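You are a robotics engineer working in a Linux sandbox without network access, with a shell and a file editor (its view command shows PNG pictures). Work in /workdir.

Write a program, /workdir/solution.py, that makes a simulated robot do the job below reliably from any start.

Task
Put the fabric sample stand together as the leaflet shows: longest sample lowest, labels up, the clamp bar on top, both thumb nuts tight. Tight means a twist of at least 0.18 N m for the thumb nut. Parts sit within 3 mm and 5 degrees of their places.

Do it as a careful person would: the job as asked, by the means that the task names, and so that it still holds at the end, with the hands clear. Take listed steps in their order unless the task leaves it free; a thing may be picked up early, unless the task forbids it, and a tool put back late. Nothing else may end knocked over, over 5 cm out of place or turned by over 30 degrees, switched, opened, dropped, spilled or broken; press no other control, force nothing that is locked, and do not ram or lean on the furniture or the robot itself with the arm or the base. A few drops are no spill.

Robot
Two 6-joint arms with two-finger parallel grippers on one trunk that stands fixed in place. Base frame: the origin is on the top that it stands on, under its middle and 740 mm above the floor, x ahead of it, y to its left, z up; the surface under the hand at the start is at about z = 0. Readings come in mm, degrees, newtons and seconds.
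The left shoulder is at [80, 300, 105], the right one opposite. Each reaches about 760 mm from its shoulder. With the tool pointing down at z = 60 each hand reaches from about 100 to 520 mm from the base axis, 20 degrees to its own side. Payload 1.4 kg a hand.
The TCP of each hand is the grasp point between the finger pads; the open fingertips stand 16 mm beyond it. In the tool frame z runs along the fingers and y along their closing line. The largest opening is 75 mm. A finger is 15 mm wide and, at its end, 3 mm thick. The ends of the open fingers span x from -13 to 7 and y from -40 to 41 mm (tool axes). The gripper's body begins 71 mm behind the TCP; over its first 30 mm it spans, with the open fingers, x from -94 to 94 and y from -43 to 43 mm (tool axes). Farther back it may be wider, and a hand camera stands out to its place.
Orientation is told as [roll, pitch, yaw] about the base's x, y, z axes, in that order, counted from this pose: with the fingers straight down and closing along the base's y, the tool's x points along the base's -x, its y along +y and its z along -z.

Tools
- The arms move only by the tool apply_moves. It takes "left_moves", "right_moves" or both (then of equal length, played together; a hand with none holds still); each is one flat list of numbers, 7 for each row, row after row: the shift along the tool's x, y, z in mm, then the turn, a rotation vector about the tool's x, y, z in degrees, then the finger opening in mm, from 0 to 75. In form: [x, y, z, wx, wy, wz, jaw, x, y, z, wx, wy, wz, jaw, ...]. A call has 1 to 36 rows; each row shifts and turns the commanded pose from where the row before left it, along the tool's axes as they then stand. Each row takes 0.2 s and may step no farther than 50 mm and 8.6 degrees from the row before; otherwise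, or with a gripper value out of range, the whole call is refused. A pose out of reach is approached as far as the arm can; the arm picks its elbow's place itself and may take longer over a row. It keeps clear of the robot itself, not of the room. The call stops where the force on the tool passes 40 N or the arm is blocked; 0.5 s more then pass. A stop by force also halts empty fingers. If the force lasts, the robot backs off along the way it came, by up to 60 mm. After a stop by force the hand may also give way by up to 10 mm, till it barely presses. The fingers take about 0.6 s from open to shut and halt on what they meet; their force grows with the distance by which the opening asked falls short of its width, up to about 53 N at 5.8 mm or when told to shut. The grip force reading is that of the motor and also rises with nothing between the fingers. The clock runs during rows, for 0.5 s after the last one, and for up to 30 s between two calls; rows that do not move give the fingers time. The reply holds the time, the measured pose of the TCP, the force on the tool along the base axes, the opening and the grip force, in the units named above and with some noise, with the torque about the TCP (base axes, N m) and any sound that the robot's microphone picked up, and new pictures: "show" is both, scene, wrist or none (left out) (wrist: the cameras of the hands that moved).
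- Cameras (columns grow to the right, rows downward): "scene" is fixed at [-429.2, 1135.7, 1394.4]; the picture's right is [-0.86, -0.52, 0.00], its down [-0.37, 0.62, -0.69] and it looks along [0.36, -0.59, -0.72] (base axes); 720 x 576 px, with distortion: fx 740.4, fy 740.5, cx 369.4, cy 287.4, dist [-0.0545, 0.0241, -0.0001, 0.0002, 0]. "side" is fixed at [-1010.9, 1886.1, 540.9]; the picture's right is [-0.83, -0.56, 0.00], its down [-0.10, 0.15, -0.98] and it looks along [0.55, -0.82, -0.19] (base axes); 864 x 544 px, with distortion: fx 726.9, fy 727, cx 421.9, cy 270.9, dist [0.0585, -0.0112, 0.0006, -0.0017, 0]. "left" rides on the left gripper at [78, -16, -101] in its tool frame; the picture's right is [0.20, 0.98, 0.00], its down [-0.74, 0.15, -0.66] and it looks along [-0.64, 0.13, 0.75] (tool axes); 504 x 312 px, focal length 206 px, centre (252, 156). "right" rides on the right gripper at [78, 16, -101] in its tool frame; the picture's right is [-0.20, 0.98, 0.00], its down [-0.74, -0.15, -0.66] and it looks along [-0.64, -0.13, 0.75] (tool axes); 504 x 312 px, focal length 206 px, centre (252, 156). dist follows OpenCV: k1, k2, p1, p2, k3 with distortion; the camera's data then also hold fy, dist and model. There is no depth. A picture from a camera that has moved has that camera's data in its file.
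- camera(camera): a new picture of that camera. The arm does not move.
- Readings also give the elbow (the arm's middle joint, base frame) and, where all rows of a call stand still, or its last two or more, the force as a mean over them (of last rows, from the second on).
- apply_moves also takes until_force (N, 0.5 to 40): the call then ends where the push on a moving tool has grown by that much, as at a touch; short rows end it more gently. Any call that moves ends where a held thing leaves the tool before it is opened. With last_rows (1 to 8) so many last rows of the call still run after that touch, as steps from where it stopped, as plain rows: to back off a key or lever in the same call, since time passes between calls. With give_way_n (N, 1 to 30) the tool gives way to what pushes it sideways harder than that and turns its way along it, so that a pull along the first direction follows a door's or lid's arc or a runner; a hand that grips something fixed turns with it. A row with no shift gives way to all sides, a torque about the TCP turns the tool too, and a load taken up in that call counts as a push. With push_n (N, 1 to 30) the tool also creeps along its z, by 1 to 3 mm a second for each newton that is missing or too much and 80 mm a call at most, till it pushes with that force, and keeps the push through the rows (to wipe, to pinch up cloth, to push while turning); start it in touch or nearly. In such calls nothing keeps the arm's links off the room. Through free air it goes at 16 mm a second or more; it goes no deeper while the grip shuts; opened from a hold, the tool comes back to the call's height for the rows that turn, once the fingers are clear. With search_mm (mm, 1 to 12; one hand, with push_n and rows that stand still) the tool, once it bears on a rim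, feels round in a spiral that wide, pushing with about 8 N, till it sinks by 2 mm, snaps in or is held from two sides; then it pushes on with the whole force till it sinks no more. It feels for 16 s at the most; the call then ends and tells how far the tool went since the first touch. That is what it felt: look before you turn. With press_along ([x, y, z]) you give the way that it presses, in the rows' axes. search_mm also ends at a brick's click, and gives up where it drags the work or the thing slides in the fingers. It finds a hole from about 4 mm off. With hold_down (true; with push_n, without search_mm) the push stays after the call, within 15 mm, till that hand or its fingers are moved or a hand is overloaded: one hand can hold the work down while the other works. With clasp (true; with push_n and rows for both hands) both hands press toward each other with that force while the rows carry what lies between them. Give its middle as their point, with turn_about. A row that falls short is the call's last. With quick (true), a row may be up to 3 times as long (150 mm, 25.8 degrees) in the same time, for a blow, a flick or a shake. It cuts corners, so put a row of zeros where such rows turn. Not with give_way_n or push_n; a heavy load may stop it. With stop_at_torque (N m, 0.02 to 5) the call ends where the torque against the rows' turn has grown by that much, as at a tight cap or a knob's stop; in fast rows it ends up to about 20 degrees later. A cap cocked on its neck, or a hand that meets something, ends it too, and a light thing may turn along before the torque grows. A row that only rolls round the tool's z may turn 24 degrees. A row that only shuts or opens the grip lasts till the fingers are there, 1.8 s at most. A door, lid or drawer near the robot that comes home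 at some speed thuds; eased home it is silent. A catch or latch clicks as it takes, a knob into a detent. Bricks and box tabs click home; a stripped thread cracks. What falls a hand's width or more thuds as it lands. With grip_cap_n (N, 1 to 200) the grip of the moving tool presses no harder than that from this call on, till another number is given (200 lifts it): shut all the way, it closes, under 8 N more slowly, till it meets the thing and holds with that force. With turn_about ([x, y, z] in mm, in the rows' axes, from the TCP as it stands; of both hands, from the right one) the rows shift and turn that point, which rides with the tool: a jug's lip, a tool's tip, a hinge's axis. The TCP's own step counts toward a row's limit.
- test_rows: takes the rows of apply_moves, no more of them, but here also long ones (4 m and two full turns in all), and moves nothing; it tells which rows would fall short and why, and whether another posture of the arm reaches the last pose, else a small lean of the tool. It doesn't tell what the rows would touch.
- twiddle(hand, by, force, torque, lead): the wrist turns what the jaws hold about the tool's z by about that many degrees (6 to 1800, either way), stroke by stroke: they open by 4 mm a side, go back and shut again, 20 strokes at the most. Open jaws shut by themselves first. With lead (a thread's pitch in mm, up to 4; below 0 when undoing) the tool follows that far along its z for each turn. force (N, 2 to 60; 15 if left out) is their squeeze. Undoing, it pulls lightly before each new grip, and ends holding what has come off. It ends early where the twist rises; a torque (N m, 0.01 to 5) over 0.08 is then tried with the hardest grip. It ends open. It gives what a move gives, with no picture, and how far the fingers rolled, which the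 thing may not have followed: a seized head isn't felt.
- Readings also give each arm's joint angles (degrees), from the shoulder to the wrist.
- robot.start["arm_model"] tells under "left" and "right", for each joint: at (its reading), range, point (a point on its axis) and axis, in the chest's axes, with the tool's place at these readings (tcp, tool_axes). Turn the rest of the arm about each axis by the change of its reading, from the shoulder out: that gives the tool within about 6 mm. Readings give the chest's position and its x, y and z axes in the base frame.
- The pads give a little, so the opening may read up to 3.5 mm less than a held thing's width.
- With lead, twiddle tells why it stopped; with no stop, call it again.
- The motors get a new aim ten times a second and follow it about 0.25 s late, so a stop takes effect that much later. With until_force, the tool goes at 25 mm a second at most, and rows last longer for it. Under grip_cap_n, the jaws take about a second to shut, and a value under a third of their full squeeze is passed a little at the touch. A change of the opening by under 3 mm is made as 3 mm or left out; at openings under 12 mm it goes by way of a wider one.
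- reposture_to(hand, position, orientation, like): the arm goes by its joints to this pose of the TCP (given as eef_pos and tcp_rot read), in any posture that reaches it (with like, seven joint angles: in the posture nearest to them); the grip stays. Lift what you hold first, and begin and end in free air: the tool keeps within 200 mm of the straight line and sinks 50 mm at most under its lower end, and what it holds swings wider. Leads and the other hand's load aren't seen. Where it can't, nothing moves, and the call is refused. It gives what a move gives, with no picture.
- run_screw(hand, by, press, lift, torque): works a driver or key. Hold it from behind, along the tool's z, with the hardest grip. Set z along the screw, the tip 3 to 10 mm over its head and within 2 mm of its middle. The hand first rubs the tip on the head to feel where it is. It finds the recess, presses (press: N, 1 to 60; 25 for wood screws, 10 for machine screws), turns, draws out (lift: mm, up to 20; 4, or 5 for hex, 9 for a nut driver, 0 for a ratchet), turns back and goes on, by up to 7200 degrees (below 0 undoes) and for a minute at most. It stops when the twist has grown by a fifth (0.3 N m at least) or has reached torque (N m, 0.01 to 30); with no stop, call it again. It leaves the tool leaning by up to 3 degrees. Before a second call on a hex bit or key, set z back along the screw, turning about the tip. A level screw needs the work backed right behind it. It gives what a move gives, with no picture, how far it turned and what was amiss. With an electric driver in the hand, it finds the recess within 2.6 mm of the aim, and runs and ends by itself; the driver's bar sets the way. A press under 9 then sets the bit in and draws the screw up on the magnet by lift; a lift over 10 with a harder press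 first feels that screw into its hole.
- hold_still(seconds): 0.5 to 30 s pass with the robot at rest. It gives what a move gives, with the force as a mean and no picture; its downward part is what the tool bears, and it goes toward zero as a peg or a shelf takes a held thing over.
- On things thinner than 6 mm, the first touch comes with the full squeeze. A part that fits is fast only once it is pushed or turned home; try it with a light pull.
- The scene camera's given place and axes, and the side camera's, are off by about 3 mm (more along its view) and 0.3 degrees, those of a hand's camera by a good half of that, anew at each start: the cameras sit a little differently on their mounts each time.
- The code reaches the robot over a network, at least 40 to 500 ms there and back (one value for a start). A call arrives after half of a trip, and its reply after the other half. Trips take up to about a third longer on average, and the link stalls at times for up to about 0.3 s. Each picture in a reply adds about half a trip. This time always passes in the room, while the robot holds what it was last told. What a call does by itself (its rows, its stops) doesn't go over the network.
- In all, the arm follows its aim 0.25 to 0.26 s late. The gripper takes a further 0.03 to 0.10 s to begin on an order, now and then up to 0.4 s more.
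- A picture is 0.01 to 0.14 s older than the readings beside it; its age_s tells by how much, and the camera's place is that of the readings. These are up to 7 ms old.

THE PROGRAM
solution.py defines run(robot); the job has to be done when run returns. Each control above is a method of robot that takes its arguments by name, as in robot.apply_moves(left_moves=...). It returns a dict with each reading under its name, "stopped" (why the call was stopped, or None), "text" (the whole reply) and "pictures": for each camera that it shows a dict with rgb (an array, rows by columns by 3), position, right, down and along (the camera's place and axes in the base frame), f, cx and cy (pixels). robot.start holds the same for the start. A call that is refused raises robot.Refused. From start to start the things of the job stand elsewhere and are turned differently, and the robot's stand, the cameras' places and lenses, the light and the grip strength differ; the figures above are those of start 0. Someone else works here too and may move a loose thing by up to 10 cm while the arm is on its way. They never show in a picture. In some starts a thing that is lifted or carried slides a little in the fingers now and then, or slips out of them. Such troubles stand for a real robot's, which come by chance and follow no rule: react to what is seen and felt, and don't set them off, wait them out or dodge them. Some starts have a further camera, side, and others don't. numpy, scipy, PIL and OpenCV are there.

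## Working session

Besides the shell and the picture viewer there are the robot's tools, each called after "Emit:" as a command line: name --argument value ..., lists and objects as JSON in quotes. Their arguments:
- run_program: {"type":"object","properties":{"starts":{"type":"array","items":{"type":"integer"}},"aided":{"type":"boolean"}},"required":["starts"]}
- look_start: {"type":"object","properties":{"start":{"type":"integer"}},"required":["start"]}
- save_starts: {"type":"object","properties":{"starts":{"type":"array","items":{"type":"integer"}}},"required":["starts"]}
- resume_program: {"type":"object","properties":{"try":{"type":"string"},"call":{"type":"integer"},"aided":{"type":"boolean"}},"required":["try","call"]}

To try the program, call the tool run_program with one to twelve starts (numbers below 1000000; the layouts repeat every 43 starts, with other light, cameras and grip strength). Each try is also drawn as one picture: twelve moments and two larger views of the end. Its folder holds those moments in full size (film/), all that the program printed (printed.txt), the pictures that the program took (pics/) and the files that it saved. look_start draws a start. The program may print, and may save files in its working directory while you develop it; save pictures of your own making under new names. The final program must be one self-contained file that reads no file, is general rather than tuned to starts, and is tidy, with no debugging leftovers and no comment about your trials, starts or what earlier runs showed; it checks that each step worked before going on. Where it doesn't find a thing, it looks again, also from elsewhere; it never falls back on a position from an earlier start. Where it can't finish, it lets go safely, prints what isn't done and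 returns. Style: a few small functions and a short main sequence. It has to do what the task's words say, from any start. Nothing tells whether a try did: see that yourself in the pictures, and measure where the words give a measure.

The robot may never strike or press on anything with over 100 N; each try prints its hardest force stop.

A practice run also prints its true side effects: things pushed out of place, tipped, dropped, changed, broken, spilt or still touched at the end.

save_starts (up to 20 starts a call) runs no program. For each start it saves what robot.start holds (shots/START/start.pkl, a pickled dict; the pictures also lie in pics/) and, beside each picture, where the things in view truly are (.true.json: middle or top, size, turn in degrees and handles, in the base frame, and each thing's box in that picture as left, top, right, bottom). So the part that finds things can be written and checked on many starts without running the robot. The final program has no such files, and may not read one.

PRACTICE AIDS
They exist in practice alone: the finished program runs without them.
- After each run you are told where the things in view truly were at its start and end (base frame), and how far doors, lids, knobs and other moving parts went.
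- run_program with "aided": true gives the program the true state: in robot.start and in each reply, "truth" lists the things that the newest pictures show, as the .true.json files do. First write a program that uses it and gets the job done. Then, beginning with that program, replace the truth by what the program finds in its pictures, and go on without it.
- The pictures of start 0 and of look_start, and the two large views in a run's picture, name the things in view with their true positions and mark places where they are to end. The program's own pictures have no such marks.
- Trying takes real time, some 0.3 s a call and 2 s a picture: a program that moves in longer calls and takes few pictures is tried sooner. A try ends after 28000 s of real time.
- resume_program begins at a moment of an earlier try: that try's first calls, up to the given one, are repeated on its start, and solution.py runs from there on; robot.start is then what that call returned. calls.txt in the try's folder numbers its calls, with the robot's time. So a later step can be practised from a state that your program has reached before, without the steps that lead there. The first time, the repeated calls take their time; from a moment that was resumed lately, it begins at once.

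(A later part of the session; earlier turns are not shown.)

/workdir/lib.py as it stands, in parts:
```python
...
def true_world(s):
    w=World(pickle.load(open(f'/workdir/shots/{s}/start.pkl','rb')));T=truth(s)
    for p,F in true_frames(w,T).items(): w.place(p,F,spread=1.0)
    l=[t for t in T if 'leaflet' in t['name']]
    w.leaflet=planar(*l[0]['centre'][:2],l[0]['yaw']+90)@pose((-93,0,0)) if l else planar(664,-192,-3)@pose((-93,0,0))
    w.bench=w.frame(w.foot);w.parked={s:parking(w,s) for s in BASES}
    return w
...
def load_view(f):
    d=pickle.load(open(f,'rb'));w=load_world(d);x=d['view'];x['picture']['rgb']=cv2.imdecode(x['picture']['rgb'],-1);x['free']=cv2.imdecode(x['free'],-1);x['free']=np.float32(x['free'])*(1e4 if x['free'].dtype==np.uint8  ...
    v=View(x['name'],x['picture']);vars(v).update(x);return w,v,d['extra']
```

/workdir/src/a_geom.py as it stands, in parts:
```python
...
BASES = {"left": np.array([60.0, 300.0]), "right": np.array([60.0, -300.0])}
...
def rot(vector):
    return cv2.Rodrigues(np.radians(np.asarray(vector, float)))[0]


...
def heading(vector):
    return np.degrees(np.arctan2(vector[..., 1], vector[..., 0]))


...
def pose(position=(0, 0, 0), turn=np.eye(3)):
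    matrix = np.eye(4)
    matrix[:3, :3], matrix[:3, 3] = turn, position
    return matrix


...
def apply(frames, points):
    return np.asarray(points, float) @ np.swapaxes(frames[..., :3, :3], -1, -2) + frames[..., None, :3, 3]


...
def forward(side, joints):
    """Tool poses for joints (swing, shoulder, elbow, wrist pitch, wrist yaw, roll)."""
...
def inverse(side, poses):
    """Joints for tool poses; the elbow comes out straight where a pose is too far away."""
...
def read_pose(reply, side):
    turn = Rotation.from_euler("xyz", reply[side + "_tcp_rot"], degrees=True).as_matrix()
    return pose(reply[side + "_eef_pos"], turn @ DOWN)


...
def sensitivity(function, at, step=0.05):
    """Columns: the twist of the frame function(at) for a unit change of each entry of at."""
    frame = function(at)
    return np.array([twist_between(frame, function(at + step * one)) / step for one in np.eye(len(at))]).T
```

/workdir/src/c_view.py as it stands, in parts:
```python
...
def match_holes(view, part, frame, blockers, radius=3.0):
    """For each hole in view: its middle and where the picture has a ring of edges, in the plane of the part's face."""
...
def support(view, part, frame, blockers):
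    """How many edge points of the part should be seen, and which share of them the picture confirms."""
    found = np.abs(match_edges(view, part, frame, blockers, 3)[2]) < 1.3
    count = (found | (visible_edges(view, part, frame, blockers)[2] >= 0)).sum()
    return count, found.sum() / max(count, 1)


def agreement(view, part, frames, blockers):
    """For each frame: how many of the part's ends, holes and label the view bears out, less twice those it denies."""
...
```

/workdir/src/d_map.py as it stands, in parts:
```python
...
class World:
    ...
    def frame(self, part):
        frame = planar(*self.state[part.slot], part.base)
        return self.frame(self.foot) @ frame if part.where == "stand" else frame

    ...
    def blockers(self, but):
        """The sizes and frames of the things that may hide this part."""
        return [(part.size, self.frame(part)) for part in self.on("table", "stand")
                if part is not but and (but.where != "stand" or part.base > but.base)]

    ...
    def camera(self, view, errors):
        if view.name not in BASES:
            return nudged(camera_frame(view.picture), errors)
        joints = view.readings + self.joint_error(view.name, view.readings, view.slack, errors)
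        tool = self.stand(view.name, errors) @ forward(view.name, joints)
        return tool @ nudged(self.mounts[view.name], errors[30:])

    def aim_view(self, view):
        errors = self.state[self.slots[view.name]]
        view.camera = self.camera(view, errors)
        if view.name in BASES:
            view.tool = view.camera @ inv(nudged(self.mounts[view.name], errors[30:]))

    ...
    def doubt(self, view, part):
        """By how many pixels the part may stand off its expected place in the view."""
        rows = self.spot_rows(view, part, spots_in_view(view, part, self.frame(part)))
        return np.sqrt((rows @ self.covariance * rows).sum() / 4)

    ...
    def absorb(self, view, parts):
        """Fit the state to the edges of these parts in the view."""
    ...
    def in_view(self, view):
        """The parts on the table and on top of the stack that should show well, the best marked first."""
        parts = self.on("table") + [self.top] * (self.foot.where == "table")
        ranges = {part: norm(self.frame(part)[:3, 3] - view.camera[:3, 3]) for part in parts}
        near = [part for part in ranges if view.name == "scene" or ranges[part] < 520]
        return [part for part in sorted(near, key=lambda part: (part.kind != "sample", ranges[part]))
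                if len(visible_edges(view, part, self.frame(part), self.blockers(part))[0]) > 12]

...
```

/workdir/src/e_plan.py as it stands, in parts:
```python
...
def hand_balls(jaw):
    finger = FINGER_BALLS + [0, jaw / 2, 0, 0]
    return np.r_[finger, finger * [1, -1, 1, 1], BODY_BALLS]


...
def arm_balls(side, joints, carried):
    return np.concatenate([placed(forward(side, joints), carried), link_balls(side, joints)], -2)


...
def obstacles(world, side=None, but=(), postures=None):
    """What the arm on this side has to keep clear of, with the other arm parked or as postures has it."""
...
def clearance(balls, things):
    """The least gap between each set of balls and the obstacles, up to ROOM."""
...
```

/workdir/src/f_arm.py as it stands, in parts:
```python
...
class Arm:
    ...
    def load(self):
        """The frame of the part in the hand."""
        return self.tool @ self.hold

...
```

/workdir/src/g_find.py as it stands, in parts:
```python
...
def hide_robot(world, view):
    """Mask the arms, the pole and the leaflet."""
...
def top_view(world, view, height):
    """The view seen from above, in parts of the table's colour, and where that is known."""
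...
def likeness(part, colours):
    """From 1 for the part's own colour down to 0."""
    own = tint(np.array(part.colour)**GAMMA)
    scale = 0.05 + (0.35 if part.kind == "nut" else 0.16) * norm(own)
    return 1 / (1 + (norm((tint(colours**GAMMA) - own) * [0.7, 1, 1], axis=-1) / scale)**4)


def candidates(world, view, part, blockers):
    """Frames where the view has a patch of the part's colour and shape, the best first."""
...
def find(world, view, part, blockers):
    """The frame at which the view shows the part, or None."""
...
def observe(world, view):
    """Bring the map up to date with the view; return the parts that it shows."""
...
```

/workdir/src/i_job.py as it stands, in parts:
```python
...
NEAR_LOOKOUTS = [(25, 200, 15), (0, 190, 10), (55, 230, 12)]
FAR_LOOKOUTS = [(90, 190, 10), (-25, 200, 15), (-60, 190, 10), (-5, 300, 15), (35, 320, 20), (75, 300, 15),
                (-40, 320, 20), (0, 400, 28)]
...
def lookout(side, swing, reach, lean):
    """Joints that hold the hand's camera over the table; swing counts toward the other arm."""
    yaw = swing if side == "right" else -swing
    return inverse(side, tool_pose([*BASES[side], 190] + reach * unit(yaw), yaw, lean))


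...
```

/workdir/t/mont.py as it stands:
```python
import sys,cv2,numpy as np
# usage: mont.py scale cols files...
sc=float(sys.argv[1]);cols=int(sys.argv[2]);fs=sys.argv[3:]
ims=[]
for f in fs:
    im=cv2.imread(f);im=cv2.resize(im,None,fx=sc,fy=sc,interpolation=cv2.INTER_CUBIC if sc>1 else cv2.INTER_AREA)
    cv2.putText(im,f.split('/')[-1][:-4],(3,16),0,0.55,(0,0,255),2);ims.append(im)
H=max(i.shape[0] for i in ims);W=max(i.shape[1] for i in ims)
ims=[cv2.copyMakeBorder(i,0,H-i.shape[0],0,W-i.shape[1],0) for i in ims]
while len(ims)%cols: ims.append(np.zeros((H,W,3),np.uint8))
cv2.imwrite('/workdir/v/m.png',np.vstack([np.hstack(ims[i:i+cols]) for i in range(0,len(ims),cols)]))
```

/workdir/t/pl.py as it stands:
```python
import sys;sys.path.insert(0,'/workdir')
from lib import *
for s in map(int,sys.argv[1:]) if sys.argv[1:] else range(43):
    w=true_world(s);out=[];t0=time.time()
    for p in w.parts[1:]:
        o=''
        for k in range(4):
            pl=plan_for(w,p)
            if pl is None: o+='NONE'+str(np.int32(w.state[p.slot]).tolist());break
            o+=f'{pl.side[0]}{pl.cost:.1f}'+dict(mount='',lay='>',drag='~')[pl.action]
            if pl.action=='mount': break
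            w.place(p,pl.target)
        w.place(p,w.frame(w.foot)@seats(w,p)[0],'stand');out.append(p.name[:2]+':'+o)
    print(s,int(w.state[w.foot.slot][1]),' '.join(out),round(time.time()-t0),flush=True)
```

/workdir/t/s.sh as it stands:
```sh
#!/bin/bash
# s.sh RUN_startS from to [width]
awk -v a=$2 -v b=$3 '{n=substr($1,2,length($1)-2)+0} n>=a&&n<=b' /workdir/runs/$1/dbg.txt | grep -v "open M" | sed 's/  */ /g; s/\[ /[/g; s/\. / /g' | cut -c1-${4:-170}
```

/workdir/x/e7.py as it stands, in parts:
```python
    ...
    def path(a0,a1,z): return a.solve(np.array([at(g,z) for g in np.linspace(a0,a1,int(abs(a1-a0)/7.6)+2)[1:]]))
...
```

```bash
cd /workdir && grep -n "TROUBLE\|PLAN\| over\|REPLACE" runs/031_start292/dbg.txt | sed 's/  */ /g; s/array//g' | cut -c1-200 | sed -n '14,70p'
```

```text
73:[130] over [-0.4 0.2 13.9 0.5 0.1 0.1] [ 139.2 203.6 0. -126.9] [([140.0, 204.0, 4.0], 143.0, 0)]
79:[140] PLAN t=496 green sample [189. 126.3 0. 19.7] ('mount', 'right', 0.3, ([ 18.4, 0. , 0. , 180. ]), 15, ([18. , 0. , 35.8, 0. ]))
82:[147] over [ 0.3 0.4 15. 0. -0.1 -0.1] [188.4 126.6 0. 19.5] [([189.0, 127.0, 4.0], -70.0, 0)]
92:[162] PLAN t=539 yellow sample [ 513.1 -209.3 0. 40.2] ('mount', 'right', 0.2, ([ 6.3, 0. , 0. , 180. ]), 15, ([28.5, 0. , 43.8, 0. ]))
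95:[167] over [ 0.6 -0.4 13.9 -0. 0.1 -0.2] [ 513.1 -209.2 0. 40.3] [([513.0, -209.0, 4.0], -50.0, 0)]
104:[182] PLAN t=580 red sample [220.1 52.6 0. 17.1] ('mount', 'right', 0.2, ([ 6.5, 0. , 0. , 180. ]), 15, ([39. , 0. , 51.8, 0. ]))
107:[187] over [ 0.4 1.6 16.7 0.2 -0.1 0.1] [220.1 52.6 0. 17.1] [([221.0, 53.0, 4.0], -73.0, 0)]
116:[202] PLAN t=630 beige sample [ 805. -216.4 0. -90.4] ('drag', 'right', 13.8, ([ 57.2, -13. , 8. , -177.5]), 54, ([ 499.1, -340.5, 0. , -90.4]))
118:[206] REPLACE beige sample [ -2.5 -44.7 177.7]
120:[206] TROUBLE the beige sample has been moved
122:[209] PLAN t=656 beige sample [ 803.9 -261.7 0. 90.1] ('drag', 'right', 14.8, ([-57.2, 13. , 8. , 178.4]), 54, ([ 534. , -254.7, 0. , 90.1]))
123:[211] REPLACE beige sample [ -5.4 31.2 175.6]
125:[211] TROUBLE the beige sample has been moved
127:[214] PLAN t=681 beige sample [ 808.5 -214.3 0. -88.4] None
128:[214] TROUBLE neither arm can get at the beige sample
133:[222] PLAN t=706 beige sample [ 806. -217.2 0. -90.7] ('drag', 'right', 13.9, ([ 57.2, -13. , 8. , -177.3]), 54, ([ 500.1, -340.9, 0. , -90.7]))
136:[227] over [-1.2 -0.5 4.5 -0.1 0.9 -0.3] [ 801.5 -217.1 0. -90.5] [([805.0, -216.0, 4.0], 179.0, 0)]
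137:[231] PLAN t=725 beige sample [ 499.6 -339.6 0. -90.4] ('mount', 'right', 0.4, ([ 0., 0., 0., 180.]), 15, ([49.5, 0. , 59.8, 0. ]))
138:[233] REPLACE grey sample [ 14.5 -18.2 180. ]
141:[235] TROUBLE the beige sample isn't where it was
144:[240] PLAN t=761 beige sample [ 802.5 -219.2 0. -92.5] ('drag', 'right', 13.4, ([ 57.2, -13. , 8. , -175.6]), 54, ([ 496.3, -342.3, 0. , -92.5]))
147:[245] over [-2. -0.9 3.8 0. 1.2 -0.2] [ 802.2 -218.8 0. -91.9] [([802.0, -218.0, 4.0], 177.0, 0)]
148:[249] PLAN t=779 beige sample [ 495.6 -341. 0. -92.5] ('mount', 'right', 1.4, ([-36.3, 0. , 0. , 180. ]), 15, ([49.5, 0. , 59.8, 0. ]))
151:[253] TROUBLE the beige sample isn't where it was
154:[258] PLAN t=814 beige sample [ 766. -246.9 0. -110.3] ('drag', 'right', 12.1, ([ 34.3, -13. , 8. , -157.6]), 48, ([ 488.1, -360. , 0. , -110.3]))
157:[263] over [ 1. -1.7 20.9 -0. -0.5 -0. ] [ 764.9 -246.4 0. -110.3] [([766.0, -245.0, 4.0], 159.0, 0)]
158:[266] PLAN t=831 beige sample [ 487.3 -358.5 0. -110. ] ('mount', 'right', 1.1, ([ 12.1, 0. , 0. , 180. ]), 15, ([49.5, 0. , 59.8, 0. ]))
161:[270] TROUBLE the beige sample isn't where it was
164:[275] PLAN t=870 beige sample [ 763.7 -246. 0. -111.9] ('drag', 'right', 12.0, ([ 60.5, -0. , 8. , -158.3]), 48, ([ 481.5, -347.7, 0. , -111.9]))
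167:[280] over [ 0.3 -0.6 19.7 0.1 -0.5 -0.1] [ 763.3 -246.6 0. -111.2] [([763.0, -246.0, 4.0], 159.0, 0)]
168:[283] TROUBLE the beige sample can't be fitted
```

```bash
cd /workdir && export OMP_NUM_THREADS=1 OPENBLAS_NUM_THREADS=1; cat > t/calls.py <<'E'
import sys;sys.path.insert(0,'/workdir')
from lib import *
# calls.py RUN_startS a b : for each call, command end and readings (tip)
np.set_printoptions(precision=1)
L=pickle.load(open(f'runs/{sys.argv[1]}/log.pkl','rb'));a,b=map(int,sys.argv[2:4]);C={}
for e in L:
    r=e['reply'];n=e.get('n',0)
    for side in BASES:
        if e['name']=='start' or e['name']=='reposture_to' and e['kw']['hand']==side: C[side]=read_pose(r,side)
        if side+'_moves' in e.get('kw',{}) and e['name']=='apply_moves':
            rows=np.reshape(e['kw'][side+'_moves'],(-1,7))
            for w in rows: C[side]=C[side]@pose(w[:3],rot(w[3:6]))
            T=read_pose(r,side)
            if a<=n<=b: print(n,side[0],len(rows),'cmd',apply(C[side],[[0,0,16]])[0],'tip',apply(T,[[0,0,16]])[0],'q',inverse(side,T),'dq',inverse(side,C[side])-inverse(side,T),'F',r[side+'_ft_force'],r[side+'_width'],'STOP' if r['stopped'] else 'SHORT' if 'out of reach' in r['text'] else '')
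            if r['stopped'] or 'out of reach' in r['text']: C[side]=T
E
python3 t/calls.py 031_start292 223 231 | sed 's/  */ /g';echo; python3 t/calls.py 031_start292 243 249| sed 's/  */ /g'; echo; python3 t/calls.py 031_start292 261 266| sed 's/  */ /g'; echo;python3 t/calls.py 031_start292 278 283| sed 's/  */ /g'; grep "END" runs/031_start292/dbg.txt; python3 t/mont.py 0.6 2 runs/031_start292/d0206.jpg runs/031_start292/d0211.jpg runs/031_start292/d0226.jpg runs/031_start292/d0262.jpg; ls runs/031_start292/d02[0-6]*
```

```text
223 r 15 cmd [ 789.8 -269.8 115.8] tip [ 787.7 -275.7 120.1] q [ -2.6 64.8 31.7 23.7 4.2 -86.1] dq [ 0.3 1.2 -1. -0.1 0.6 -1. ] F [-3.8, -0.2, -1.2] 0.0 
225 r 5 cmd [ 786.8 -268.2 47.2] tip [ 786.1 -274.8 29.8] q [ -2.5 68.5 41.9 13.5 4.2 -86.3] dq [ 0.3 -1.7 0.9 -0.7 0.7 -0.7] F [4.6, -1.2, 0.5] 0.0 
227 r 6 cmd [ 781.9 -268. 29.5] tip [ 782.4 -273.9 33.4] q [ -2.4 65.5 48.1 8.8 4. -86. ] dq [ 0.2 0.5 0. -0.7 1.2 0.8] F [1.0, -0.2, 0.1] 0.0 
228 r 6 cmd [ 780.8 -275.3 6.1] tip [ 783.5 -274.9 27.3] q [ -2.7 66.2 48.9 6.5 4.9 -85.6] dq [-0.1 1.6 0.6 -0.9 0.4 0.4] F [-0.8, -0.4, 1.2] 0.0 
229 r 22 cmd [ 631. -337.3 26.8] tip [ 633.6 -335.7 19.7] q [-11.5 35.8 107.9 -21.2 11.8 -80.2] dq [-0.4 -1.2 0.8 -0.3 0.8 0.6] F [2.0, -1.0, 0.4] 0.0 
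230 r 21 cmd [ 478.7 -400.8 24.5] tip [ 480.1 -400.9 19.2] q [-28.8 15.1 139.5 -27.9 25. -68.7] dq [-0.4 -0.8 0.7 -1.2 0.9 0.6] F [1.6, -1.3, -0.7] 0.0 
231 r 6 cmd [ 481.6 -401.4 67.9] tip [ 478.3 -399.1 57.1] q [-28.8 7.6 137. -18. 25.1 -68.8] dq [-0.4 -0.7 -1.6 1.5 0.9 0.8] F [0.6, 0.6, -1.6] 0.0 

243 r 5 cmd [ 779.5 -276.6 47. ] tip [ 779.9 -276.1 41.1] q [ -2.8 65.2 46. 12.3 4.8 -85.5] dq [-0.3 -0.9 1.3 -1.4 1. 0.8] F [2.8, 0.3, 0.7] 0.0 
245 r 6 cmd [ 778.6 -268.2 28.7] tip [ 780.1 -276.3 31.3] q [ -2.8 65.3 48.6 8.9 4.8 -85.6] dq [ 0.4 -0.1 0.9 -1. 0.9 0.8] F [2.6, -1.0, 0.4] 0.0 
246 r 6 cmd [ 777.3 -267.7 5.7] tip [ 781.8 -274.6 27.7] q [ -2.8 65.5 50.4 5.6 5.1 -85.5] dq [ 0.4 1.5 0.6 -0.3 0.6 0.7] F [0.0, -0.1, 0.3] 0.0 
247 r 22 cmd [ 625.2 -337.7 27.3] tip [ 629.2 -337.5 19.7] q [-11.9 35.2 109. -21.5 12.2 -80.3] dq [-0.3 -1.5 1. -0.1 0.7 1. ] F [1.7, -0.3, -0.2] 0.0 
248 r 21 cmd [ 470.4 -401. 25.6] tip [ 472.5 -402. 17.9] q [-29.5 14.1 141. -28. 25.2 -68.5] dq [-0.4 -1.4 0.7 -0.5 1.2 0.9] F [0.5, -1.0, -1.4] 0.0 
249 r 6 cmd [ 473.3 -401.8 68.1] tip [ 471.9 -401.5 56.9] q [-29.6 6.6 137.7 -17.2 25.4 -68. ] dq [-0.2 -1.3 -0.9 1.4 0.7 0.4] F [0.5, -0.2, -0.8] 0.0 

261 r 5 cmd [ 734.6 -275.5 44.7] tip [ 735.1 -274.3 59.1] q [ -2.7 52.1 63.5 12.1 4.1 -85.4] dq [-0.3 1.5 -0.1 -0.5 0.7 0.7] F [0.7, 0.3, 1.1] 0.0 
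263 r 6 cmd [ 734.2 -267.9 27.5] tip [ 737.5 -275. 47. ] q [ -2.7 53.3 64.1 9.8 4.3 -85.5] dq [ 0.5 1.4 1. -1.1 0.5 0.7] F [0.0, 0.4, 1.5] 0.0 
264 r 7 cmd [ 732.6 -272.4 -1.9] tip [ 737.6 -274.4 25.1] q [ -2.6 55. 66.1 6.3 3.9 -85.4] dq [ 0.4 2. 0.6 -0.3 -0.8 0.6] F [-0.4, 0.7, 2.4] 0.0 
265 r 36 cmd [ 450.5 -387.3 15.2] tip [ 457.1 -390.6 16.1] q [-28.1 9.5 140.6 -17.5 22.3 -66.9] dq [-0.3 -1. 0.8 1.2 0.7 0.5] F [1.5, -0.5, 0.1] 0.0 
266 r 6 cmd [ 457.5 -390. 61.7] tip [ 454.4 -388.4 50.9] q [-28. 2.9 137.2 -6.8 22.4 -66.6] dq [-0.2 -0.9 -1.1 1. 0.5 0.4] F [0.2, 0.6, -0.6] 0.0 

278 r 5 cmd [ 735.1 -305.3 43.2] tip [ 735.7 -303.1 56.7] q [ -5.4 52.8 62.2 13.1 5.2 -84.8] dq [-0.3 1.1 0.7 -1.3 0.5 0.8] F [0.6, 0.0, 1.4] 0.0 
280 r 6 cmd [ 735.1 -297.6 26.2] tip [ 737.4 -303.9 46.1] q [ -5.4 53.4 64.3 9.5 5. -84.9] dq [ 0.4 1.7 0.3 -0.6 0.6 0.9] F [0.9, -1.0, 1.4] 0.0 
281 r 7 cmd [ 732.8 -297.2 -1.2] tip [ 738.6 -303. 25.5] q [ -5.3 55.4 65.2 6.8 5.2 -84.7] dq [ 0.3 1.9 0.8 -0.4 0.4 0.7] F [-1.0, -0.1, 1.3] 0.0 
282 r 36 cmd [ 446. -404.6 14.9] tip [ 453. -409.4 16.3] q [-30.9 9.8 140.1 -16.9 22.7 -66.7] dq [-0.1 -1.1 1.2 0.7 0.4 0.6] F [2.0, -0.3, 0.0] 0.0 
283 r 6 cmd [ 454.3 -409.5 62.7] tip [ 451.4 -407.9 51.5] q [-30.8 3.3 136.5 -6.2 22.7 -66.4] dq [-0.2 -1. -1.1 1. 0.5 0.5] F [-0.5, 0.4, -1.1] 0.0 
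[284] END t=892 clock 646.3 [('left', array([-0.3,  0.6,  0.4,  2.4,  0.2, -2.7])), ('right', array([ 0.3,  0.5, -0.2,  4.3, -1. , -1.3]))]
runs/031_start292/d0204.jpg
runs/031_start292/d0206.jpg
runs/031_start292/d0211.jpg
runs/031_start292/d0218.jpg
runs/031_start292/d0219.jpg
runs/031_start292/d0221.jpg
runs/031_start292/d0222.jpg
runs/031_start292/d0224.jpg
runs/031_start292/d0226.jpg
runs/031_start292/d0233.jpg
runs/031_start292/d0235.jpg
runs/031_start292/d0239.jpg
runs/031_start292/d0240.jpg
runs/031_start292/d0242.jpg
runs/031_start292/d0244.jpg
runs/031_start292/d0251.jpg
runs/031_start292/d0253.jpg
runs/031_start292/d0257.jpg
runs/031_start292/d0258.jpg
runs/031_start292/d0260.jpg
runs/031_start292/d0262.jpg
runs/031_start292/d0268.jpg
```

```bash
cd /workdir && export OMP_NUM_THREADS=1 OPENBLAS_NUM_THREADS=1; for d in runs/029_start* runs/031_start*; do grep -H -A7 "'drag'" $d/dbg.txt | grep "PLAN\| over\|TROUBLE" | sed 's/  */ /g; s/array//g; s/runs.//; s/.dbg.txt//' | grep -v start292 | cut -c1-190; done; (python3 t/pl.py $(seq 0 2 42) > v/pl0.txt & python3 t/pl.py $(seq 1 2 42) > v/pl1.txt; wait); cat v/pl0.txt v/pl1.txt | sort -n | grep "~"
```

```text
029_start237:[296] PLAN t=648 beige sample [ 523.9 -565.6 0. -131.3] ('drag', 'right', 10.6, ([-57.2, -13. , 8. , 17.7]), 15, ([ 386.3, -505.7, 0. , -131.3]))
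029_start237-[301] over [-0.3 -1.7 12.5 0.3 0.1 -0.2] [ 524. -565.6 0. -131.3] [([521.0, -565.0, 4.0], 138.0, 0)]
029_start237-[304] PLAN t=664 beige sample [ 393.1 -508.3 0. -131.3] ('mount', 'right', 0.5, ([ 0., 0., 0., 180.]), 15, ([49.5, 0. , 59.8, 0. ]))
029_start237-[306] TROUBLE the beige sample has been moved
029_start237-[308] PLAN t=674 beige sample [ 408.6 -513.3 0. -117.4] ('mount', 'right', 1.0, ([-24.2, 0. , 0. , 180. ]), 15, ([49.5, 0. , 59.8, 0. ]))
031_start276:[167] PLAN t=548 beige sample [ 770.3 -252.2 0. -153.3] ('drag', 'right', 11.6, ([ 60.5, -10.9, 8. , -114.1]), 42, ([ 500.6, -264.8, 0. , -153.3]))
031_start276-[172] over [ 1. 0.2 20.6 0.2 -0.6 -0. ] [ 770.6 -252.2 0. -153.3] [([771.0, -252.0, 4.0], 117.0, 0)]
031_start276-[175] PLAN t=581 beige sample [ 503.7 -263.3 0. -153.1] ('lay', 'right', 3.3, ([ 0., 0., 0., -0.]), 8, ([ 315., -450., 0., -120.]))
031_start276-[180] over [ 2.1 0.1 17.3 0.2 -0.5 -0.2] [ 507.1 -265.3 0. -156.5] [([507.0, -265.0, 4.0], 113.0, 0)]
031_start295:[292] PLAN t=797 first thumb nut [125.5 241.5 0. -0.2] ('drag', 'right', 12.5, ([ -0. , -0. , 16.6, 173.3]), 25, ([159.5, 95.4, 0. , -0.2]))
031_start295-[299] over [ 0.7 0.2 23.4 0. 0. -0.3] [125.6 241.1 0. -0.1] [([544.0, 92.0, 9.0], -90.0, 0), ([127.0, 241.0, 9.0], -11.0, 0)]
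031_start295-[301] TROUBLE the right arm was stopped
031_start298:[214] PLAN t=645 beige sample [ 781. -269.3 0. 126.6] ('drag', 'right', 12.0, ([ 60.5, 10.9, 8. , 149.5]), 42, ([ 482.7, -301.4, 0. , 126.6]))
031_start298-[219] over [-2. -1.1 8.7 0. 0.7 0.1] [ 781.1 -269.1 0. 126.8] [([781.0, -271.0, 4.0], 36.0, 0)]
031_start298-[222] PLAN t=669 beige sample [ 488. -300.9 0. 126.5] ('lay', 'right', 3.3, ([ 0., 0., 0., -0.]), 0, ([ 315., -400., 0., 60.]))
031_start298-[224] TROUBLE the beige sample has been moved
031_start298-[226] PLAN t=690 beige sample [ 506. -274. 0. 153.9] ('lay', 'right', 3.4, ([ 0., 0., 0., -0.]), 8, ([ 340., -325., 0., 80.]))
18 -152 na:r1.0 te:r0.3 gr:l2.9>r0.2 ye:r0.2 re:r0.1 be:r11.6~r3.3>r0.4 gr:r2.4 cl:r0.7 fi:r0.8 se:r0.0 16
22 -180 na:r0.5 te:l3.4>r0.3 gr:l2.9>r0.2 ye:r3.2>r0.4 re:r0.5 be:r10.5~r1.0 gr:r0.2 cl:r3.0 fi:r0.1 se:r0.5 17
34 -152 na:r0.6 te:l3.2>r0.4 gr:l4.6>r0.4 ye:r0.2 re:r0.2 be:r13.7~r0.4 gr:r3.2>r0.4 cl:r10.4~r0.5 fi:r0.5 se:r0.0 25
37 20 na:r0.8 te:l0.5 gr:l3.3>r0.7 ye:r0.7 re:l0.4 be:r2.9>l0.4 gr:r1.3 cl:l0.6 fi:l0.5 se:r12.0~r0.3 10
40 -81 na:r4.1>r0.7 te:r0.3 gr:r2.1 ye:r0.4 re:r0.2 be:r12.0~r3.3>r0.4 gr:r0.2 cl:r2.2 fi:l0.5 se:r0.5 13
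```

```bash
cd /workdir && export OMP_NUM_THREADS=1 OPENBLAS_NUM_THREADS=1; cat > t/kp.py <<'E'
import sys;sys.path.insert(0,'/workdir')
from lib import *
X=[];Y=[]
for f in sorted(glob.glob('runs/031_*/log.pkl'))[:6]:
    L=pickle.load(open(f,'rb'));C={}
    for e in L:
        r=e['reply']
        for side in BASES:
            if e['name']=='start' or e['name']=='reposture_to' and e['kw']['hand']==side: C[side]=read_pose(r,side)
            if side+'_moves' in e.get('kw',{}) and e['name']=='apply_moves':
                rows=np.reshape(e['kw'][side+'_moves'],(-1,7))
                for w in rows: C[side]=C[side]@pose(w[:3],rot(w[3:6]))
                T=read_pose(r,side)
                if r['stopped'] or 'out of reach' in r['text']: C[side]=T;continue
                q=inverse(side,T);J=sensitivity(lambda q:forward(side,q),q)
                tau=J[:3].T@np.array(r[side+'_ft_force'])/1000*57.3+J[3:].T@np.array(r[side+'_moment'])
                X.append(inverse(side,C[side])-q);Y.append(tau)
X=np.array(X);Y=np.array(Y)
for j in range(6):
    k=abs(X[:,j])<6;a=np.polyfit(X[k,j],Y[k,j],1);print(j,a[0]*57.3,a[1],np.corrcoef(X[k,j],Y[k,j])[0,1],np.percentile(X[:,j],[1,10,90,99]))
E
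python3 t/kp.py
```

```text
0 -22.003479664474888 0.021756162943382635 -0.4285684196859163 [-0.83 -0.48  0.41  0.67]
1 -3.105159950530041 -0.3303345058051775 -0.0678515787064223 [-1.75 -1.01  1.57  2.65]
2 -32.79909990737503 -0.0603800104623395 -0.77996096719078 [-2.   -1.36  1.51  2.2 ]
3 15.642646238814574 0.250038926010814 0.69123471023663 [-2.84 -1.94  1.15  1.76]
4 -2.66059837146327 -0.02061391686194967 -0.373123068463918 [-2.31 -1.51  0.83  1.15]
5 -2.132180816177456 -0.002525733462315999 -0.6979687748030329 [-3.45 -3.    0.95  1.46]
```

```bash
cd /workdir && python3 t/mont.py 0.62 2 runs/031_start292/d0204.jpg runs/031_start292/d0206.jpg runs/031_start292/d0211.jpg runs/031_start292/d0226.jpg runs/031_start272/d0049.jpg runs/031_start272/d0065.jpg; t/s.sh 031_start272 44 50; t/s.sh 031_start292 202 211
```

```text
[45] PLAN t=228 teal sample [133 -119.7 0 112.7] ('mount', 'right', 0.5, array([30.1, 0 , 0 , 180 ]), 15, array([7.5, 0 , 27.8, 0 ]))
[47] obs right dcam 2.0 0.5 teal gree red firs | lost 
[49] obs right dcam 0.4 0.1 teal? gree red | lost 
[49] TROUBLE the teal sample isn't where it was
[202] PLAN t=630 beige sample [805 -216.4 0 -90.4] ('drag', 'right', 13.8, array([57.2, -13 , 8 , -177.5]), 54, array([499.1, -340.5, 0 , -90.4]))
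[204] obs right dcam 6.0 0.7 beig | lost 
[206] REPLACE beige sample [-2.5 -44.7 177.7]
[206] obs right dcam 0.2 0.0 beig | lost 
[206] TROUBLE the beige sample has been moved
[209] PLAN t=656 beige sample [803.9 -261.7 0 90.1] ('drag', 'right', 14.8, array([-57.2, 13 , 8 , 178.4]), 54, array([534 , -254.7, 0 , 90.1]))
[211] REPLACE beige sample [-5.4 31.2 175.6]
[211] obs right dcam 0.8 0.1 beig | lost 
[211] TROUBLE the beige sample has been moved
```

View /workdir/v/m.png

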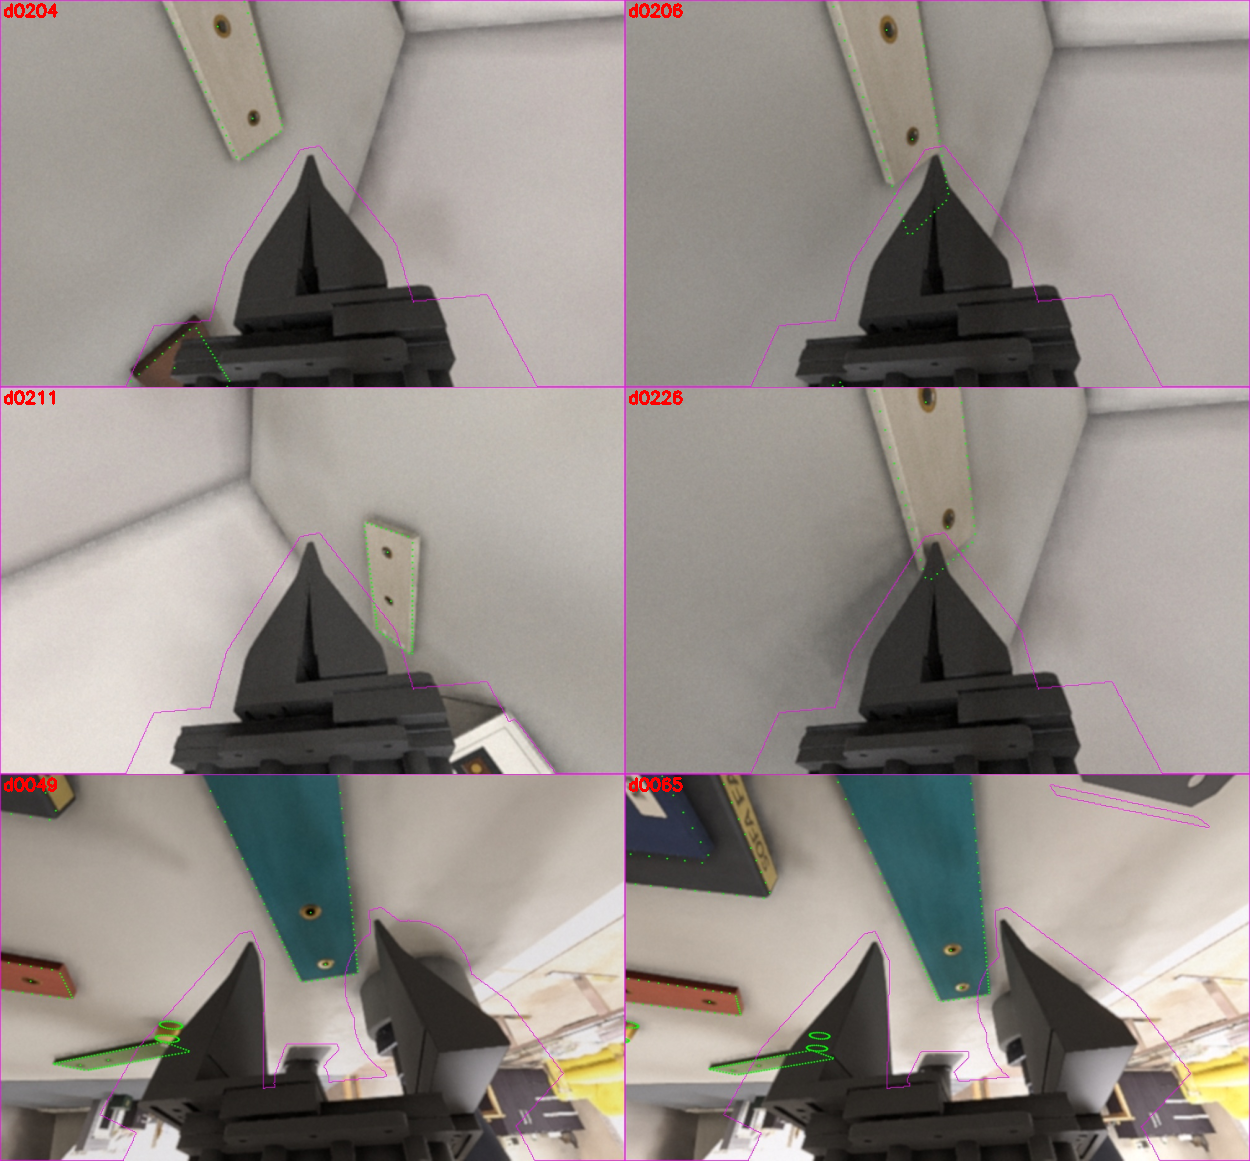

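```bash
cd /workdir && export OMP_NUM_THREADS=1 OPENBLAS_NUM_THREADS=1; cat > t/why.py <<'E'
import sys;sys.path.insert(0,'/workdir')
from lib import *
import lib
# why.py RUN_startS call partindex
w,v,_=load_view(f'runs/{sys.argv[1]}/o{int(sys.argv[2]):04d}.pkl');p=w.parts[int(sys.argv[3])];hide_robot(w,v)
print(p.name,p.where,w.state[p.slot],'doubt',w.doubt(v,p),'inview',p in w.in_view(v))
b=w.blockers(p);F=w.frame(p);print('prior',support(v,p,F,b),agreement(v,p,F[None],b))
s=w.state.copy(),w.covariance.copy();w.absorb(v,[p]);F=w.frame(p);print('fit',w.state[p.slot],support(v,p,F,b),agreement(v,p,F[None],b),len(match_holes(v,p,F,b)))
w.state,w.covariance=s;w.aim_view(v)
G=find(w,v,p,[]);print('find',G is not None and (G[:3,3],heading(G[:3,0]),agreement(v,p,G[None],[])))
print([q.name for q in observe(w,v)],w.state[p.slot])
E
python3 t/why.py 031_start272 49 2; python3 t/why.py 031_start292 206 6; grep -h "isn't where\|has been moved" runs/031_start{298,296,262,270,276,286,259,284,295,264}/dbg.txt -H | cut -c1-100
```

```text
teal sample table [ 133.06 -120.62  112.86] doubt 1.6933732616097523 inview True
prior (np.int64(53), np.float64(1.0)) [-1.01]
fit [ 133.31 -120.9   112.94] (np.int64(52), np.float64(1.0)) [-1.] 2
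find False
['red sample', 'green sample'] [ 133.1  -120.5   112.84]
beige sample table [ 807.1  -216.85  -88.19] doubt 1.7921102075897477 inview True
prior (np.int64(32), np.float64(0.34375)) [1.48]
fit [ 807.51 -217.1   -88.69] (np.int64(33), np.float64(0.3939393939393939)) [1.49] 2
find (array([ 804.48, -261.62,   -2.47]), np.float64(89.80742883327424), array([1.49]))
['beige sample'] [ 803.89 -261.79   90.05]
runs/031_start298/dbg.txt:[37] TROUBLE the navy sample isn't where it was
runs/031_start298/dbg.txt:[224] TROUBLE the beige sample has been moved
runs/031_start296/dbg.txt:[323] TROUBLE the grey sample has been moved
runs/031_start296/dbg.txt:[407] TROUBLE the first thumb nut isn't where it was
runs/031_start276/dbg.txt:[91] TROUBLE the green sample has been moved
runs/031_start286/dbg.txt:[79] TROUBLE the teal sample isn't where it was
runs/031_start264/dbg.txt:[96] TROUBLE the foot isn't where it was
runs/031_start264/dbg.txt:[164] TROUBLE the foot isn't where it was
runs/031_start264/dbg.txt:[185] TROUBLE the red sample has been moved
runs/031_start264/dbg.txt:[213] TROUBLE the beige sample has been moved
```

```bash
cd /workdir && export OMP_NUM_THREADS=1 OPENBLAS_NUM_THREADS=1; t/s.sh 031_start298 30 45; t/s.sh 031_start296 400 415;  t/s.sh 031_start286 72 88; python3 t/why.py 031_start298 37 1; python3 t/why.py 031_start296 407 9; python3 t/why.py 031_start286 79 2;python3 t/mont.py 0.45 3 runs/031_start298/d0037.jpg runs/031_start296/d0407.jpg runs/031_start286/d0079.jpg
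```

```text
[30] obs left dcam 1.1 0.3 foot teal yell clam seco | lost navy
[31] obs scene dcam 0.1 0.0 foot navy teal gree yell red beig clam firs | lost 
[31] PLAN t=215 navy sample [624 -230.9 0 -133.9] ('lay', 'right', 4.1, array([0., 0., 0., -0.]), 38, array([340., -400., 0., 80.]))
[35] obs right dcam 2.2 0.4 navy yell beig | lost 
[37] obs right dcam 2.6 0.2 navy? yell beig? | lost 
[37] TROUBLE the navy sample isn't where it was
[41] obs right dcam 1.1 0.3 navy yell beig grey | lost 
[42] obs scene dcam 0.1 0.0 foot navy teal gree yell red beig grey clam firs | lost 
[42] PLAN t=259 navy sample [629.4 -226.3 0 -134 ] ('lay', 'right', 4.7, array([50.2, 0 , 0 , -0 ]), 28, array([340., -375., 0., -120.]))
[44] obs right dcam 1.0 0.2 foot navy yell beig | lost 
[401] PLAN t=938 first thumb nut [554.5 220.6 0 0 ] ('mount', 'left', 1.2, array([1.6, -1 , 0 , 150 ]), 38, array([100 , 0 , 91.5, -15 ]))
[405] obs left dcam 0.0 0.0 firs? | lost 
[407] obs left dcam 0.0 0.0 firs? seco? | lost 
[407] TROUBLE the first thumb nut isn't where it was
[411] obs left dcam 0.3 0.1 firs seco | lost 
[412] obs scene dcam 0.1 0.0 foot clam firs seco | lost 
[412] PLAN t=955 first thumb nut [554.7 220.7 0 0 ] ('mount', 'left', 1.2, array([1.6, 0.9, 0 , -150 ]), 38, array([100 , 0 , 91.5, -75 ]))
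[414] obs left dcam 1.0 0.0 firs seco | lost 
[73] let go [361.9 -181.5 21 -0.7] [360.2 -180.8 19.8 -0.1] [([363.0, -179.0, 25.0], -91.0, 1)]
[75] PLAN t=324 teal sample [382.6 -33.8 0 -2.1] ('mount', 'right', 0.4, array([30.1, 0 , 0 , 180 ]), 15, array([7.5, 0 , 27.8, 0 ]))
[77] obs right dcam 1.5 0.1 foot navy teal gree yell seco | lost 
[79] obs right dcam 0.8 0.1 foot navy teal? gree yell seco | lost 
[79] TROUBLE the teal sample isn't where it was
[83] obs right dcam 0.3 0.0 foot navy teal gree yell red firs seco | lost 
[84] obs scene dcam 0.0 0.0 foot navy teal gree yell red beig clam firs seco | lost 
[84] PLAN t=355 teal sample [326.1 -39.9 0 -1.7] ('mount', 'right', 0.4, array([30.1, 0 , 0 , 180 ]), 15, array([7.5, 0 , 27.8, 0 ]))
[86] obs right dcam 1.0 0.1 foot navy teal gree yell seco | lost 
[88] obs right dcam 0.4 0.1 foot navy teal gree yell seco | lost 
navy sample table [ 621.86 -234.42 -133.83] doubt 2.8108640639582587 inview True
prior (np.int64(79), np.float64(0.4936708860759494)) [-5.79]
fit [ 621.82 -233.83 -133.88] (np.int64(79), np.float64(0.9746835443037974)) [-3.] 0
find False
['yellow sample'] [ 621.81 -234.05 -133.84]
first thumb nut table [554.54 220.61   0.01] doubt 4.3277347754509465 inview True
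prior (np.int64(30), np.float64(0.9333333333333333)) [0.]
fit [554.35 220.53   0.01] (np.int64(30), np.float64(0.9666666666666667)) [0.] 0
find False
[] [554.54 220.61   0.01]
teal sample table [382.39 -33.98  -2.14] doubt 1.6295078530098988 inview True
prior (np.int64(61), np.float64(0.11475409836065574)) [-3.67]
fit [382.39 -33.98  -2.14] (np.int64(61), np.float64(0.11475409836065574)) [-3.64] 0
find False
['navy sample', 'green sample', 'yellow sample', 'foot', 'second thumb nut'] [382.35 -33.86  -2.13]
```

View /workdir/v/m.png

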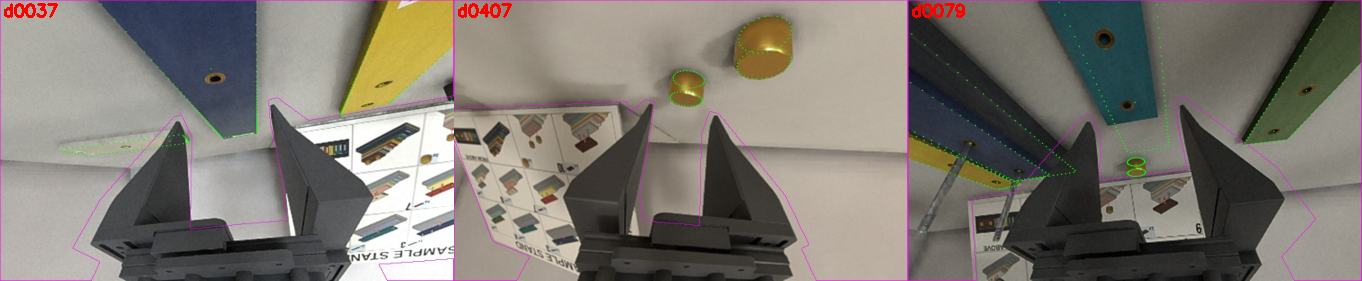

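```bash
cd /workdir && export OMP_NUM_THREADS=1 OPENBLAS_NUM_THREADS=1; cat > t/q.py <<'E'
import sys;sys.path.insert(0,'/workdir')
from lib import *
w,v,_=load_view('runs/031_start296/o0407.pkl');p=w.parts[9];hide_robot(w,v)
c,k=top_view(w,v,8.5);F=w.frame(p);i,j=int((F[0,3]+150)/3),int((F[1,3]+850)/3)
print(c[i-2:i+3:2,j-2:j+3:2].reshape(-1,3),k[i-8:i+9:2,j-8:j+9:2].astype(int));print(likeness(p,c[i-8:i+9:2,j-8:j+9:2]))
for f in candidates(w,v,p,[]): print(f[:3,3])
print(v.camera[:3,3])
E
python3 t/q.py
```

```text
[[0.69 0.54 0.26]
 [0.84 0.65 0.3 ]
 [0.95 0.78 0.38]
 [0.71 0.55 0.24]
 [1.14 0.96 0.51]
 [0.9  0.71 0.32]
 [0.72 0.56 0.25]
 [1.41 1.35 0.98]
 [1.11 0.96 0.63]] [[1 1 1 1 1 1 1 1 1]
 [1 1 1 1 1 1 1 1 1]
 [1 1 1 1 1 1 1 1 1]
 [1 1 1 1 1 1 1 1 1]
 [1 1 1 1 1 1 1 1 1]
 [1 1 1 1 1 1 1 1 1]
 [1 1 1 1 1 1 1 1 1]
 [1 1 1 1 1 1 1 1 1]
 [1 1 1 1 1 1 1 1 1]]
[[0.03 0.03 0.04 0.04 0.04 0.04 0.04 0.04 0.04]
 [0.03 0.03 0.04 0.04 0.67 1.   0.98 0.04 0.04]
 [0.03 0.04 0.05 0.1  1.   1.   1.   0.22 0.04]
 [0.04 0.04 0.04 1.   1.   1.   1.   0.21 0.04]
 [0.04 0.04 0.14 1.   0.96 1.   1.   0.04 0.03]
 [0.04 0.04 1.   1.   0.2  0.62 1.   0.03 0.03]
 [0.04 0.08 0.99 0.99 1.   0.52 0.75 0.03 0.03]
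 [0.04 0.34 0.98 0.99 0.98 1.   0.05 0.03 0.03]
 [0.04 0.15 0.97 0.98 0.98 0.94 0.03 0.03 0.03]]
[540. 224.   0.]
[534. 272.   0.]
[570. 212.   0.]
[432.55 270.1   77.58]
```

```bash
cd /workdir && export OMP_NUM_THREADS=1 OPENBLAS_NUM_THREADS=1; cat > t/look.py <<'E'
import sys;sys.path.insert(0,'/workdir')
from lib import *
w=true_world(26);print(w.state[w.foot.slot],w.parked,w.state[w.parts[7].slot])
for e in NEAR_LOOKOUTS+FAR_LOOKOUTS:
    for s in BASES:
        q=lookout(s,*e);print(s,e,q.round(),clearance(arm_balls(s,q,hand_balls(75)),obstacles(w,s)).round(),end=' | ')
    print()
E
python3 t/look.py; t/s.sh 031_start284 0 60 | grep "obs right" | cut -c1-110; python3 - <<'E'
import cv2
im=cv2.imread('/workdir/shots/26/pics/000_scene.png');cv2.imwrite('/workdir/v/m.png',im)
E
```

```text
[ 365. -180.    0.] {'left': array([ 50., -18., 118.,  62.,   0.,   0.]), 'right': array([-50., -18., 118.,  62.,   0.,   0.])} [ 124. -472.   -4.]
left (25, 200, 15) [-25. -18. 104.  79.   0.   0.] 14.0 | right (25, 200, 15) [ 25. -18. 104.  79.  -0.  -0.] 14.0 | 
left (0, 190, 10) [  0. -15. 102.  83.  -0.   0.] 14.0 | right (0, 190, 10) [  0. -15. 102.  83.  -0.   0.] 14.0 | 
left (55, 230, 12) [-55.  -9.  97.  80.  -0.   0.] 15.0 | right (55, 230, 12) [55. -9. 97. 80. -0.  0.] 15.0 | 
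left (90, 190, 10) [-90. -15. 102.  83.  -0.   0.] 14.0 | right (90, 190, 10) [ 90. -15. 102.  83.  -0.   0.] 14.0 | 
left (-25, 200, 15) [ 25. -18. 104.  79.   0.   0.] 14.0 | right (-25, 200, 15) [-25. -18. 104.  79.  -0.  -0.] 14.0 | 
left (-60, 190, 10) [ 60. -15. 102.  83.  -0.   0.] 14.0 | right (-60, 190, 10) [-60. -15. 102.  83.  -0.  -0.] 14.0 | 
left (-5, 300, 15) [ 5.  4. 85. 76. -0. -0.] 21.0 | right (-5, 300, 15) [-5.  4. 85. 76.  0.  0.] 21.0 | 
left (35, 320, 20) [-35.   3.  86.  70.  -0.   0.] 20.0 | right (35, 320, 20) [35.  3. 86. 70. -0. -0.] 20.0 | 
left (75, 300, 15) [-75.   4.  85.  76.  -0.  -0.] 21.0 | right (75, 300, 15) [75.  4. 85. 76. -0.  0.] 21.0 | 
left (-40, 320, 20) [40.  3. 86. 70. -0. -0.] 20.0 | right (-40, 320, 20) [-40.   3.  86.  70.   0.   0.] 20.0 | 
left (0, 400, 28) [ 0. 13. 76. 62. -0.  0.] 28.0 | right (0, 400, 28) [ 0. 13. 76. 62. -0.  0.] 28.0 | 
[14] obs right dcam 3.4 4.2 foot navy teal yell red seco | lost beig grey
[25] obs right dcam 2.8 0.6 teal gree? red | lost grey
[35] obs right dcam 0.6 0.1 foot teal gree yell red seco | lost grey
[45] obs right dcam 1.3 0.3 foot navy teal yell beig seco | lost grey
[55] obs right dcam 0.2 0.1 navy beig seco? | lost grey
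```

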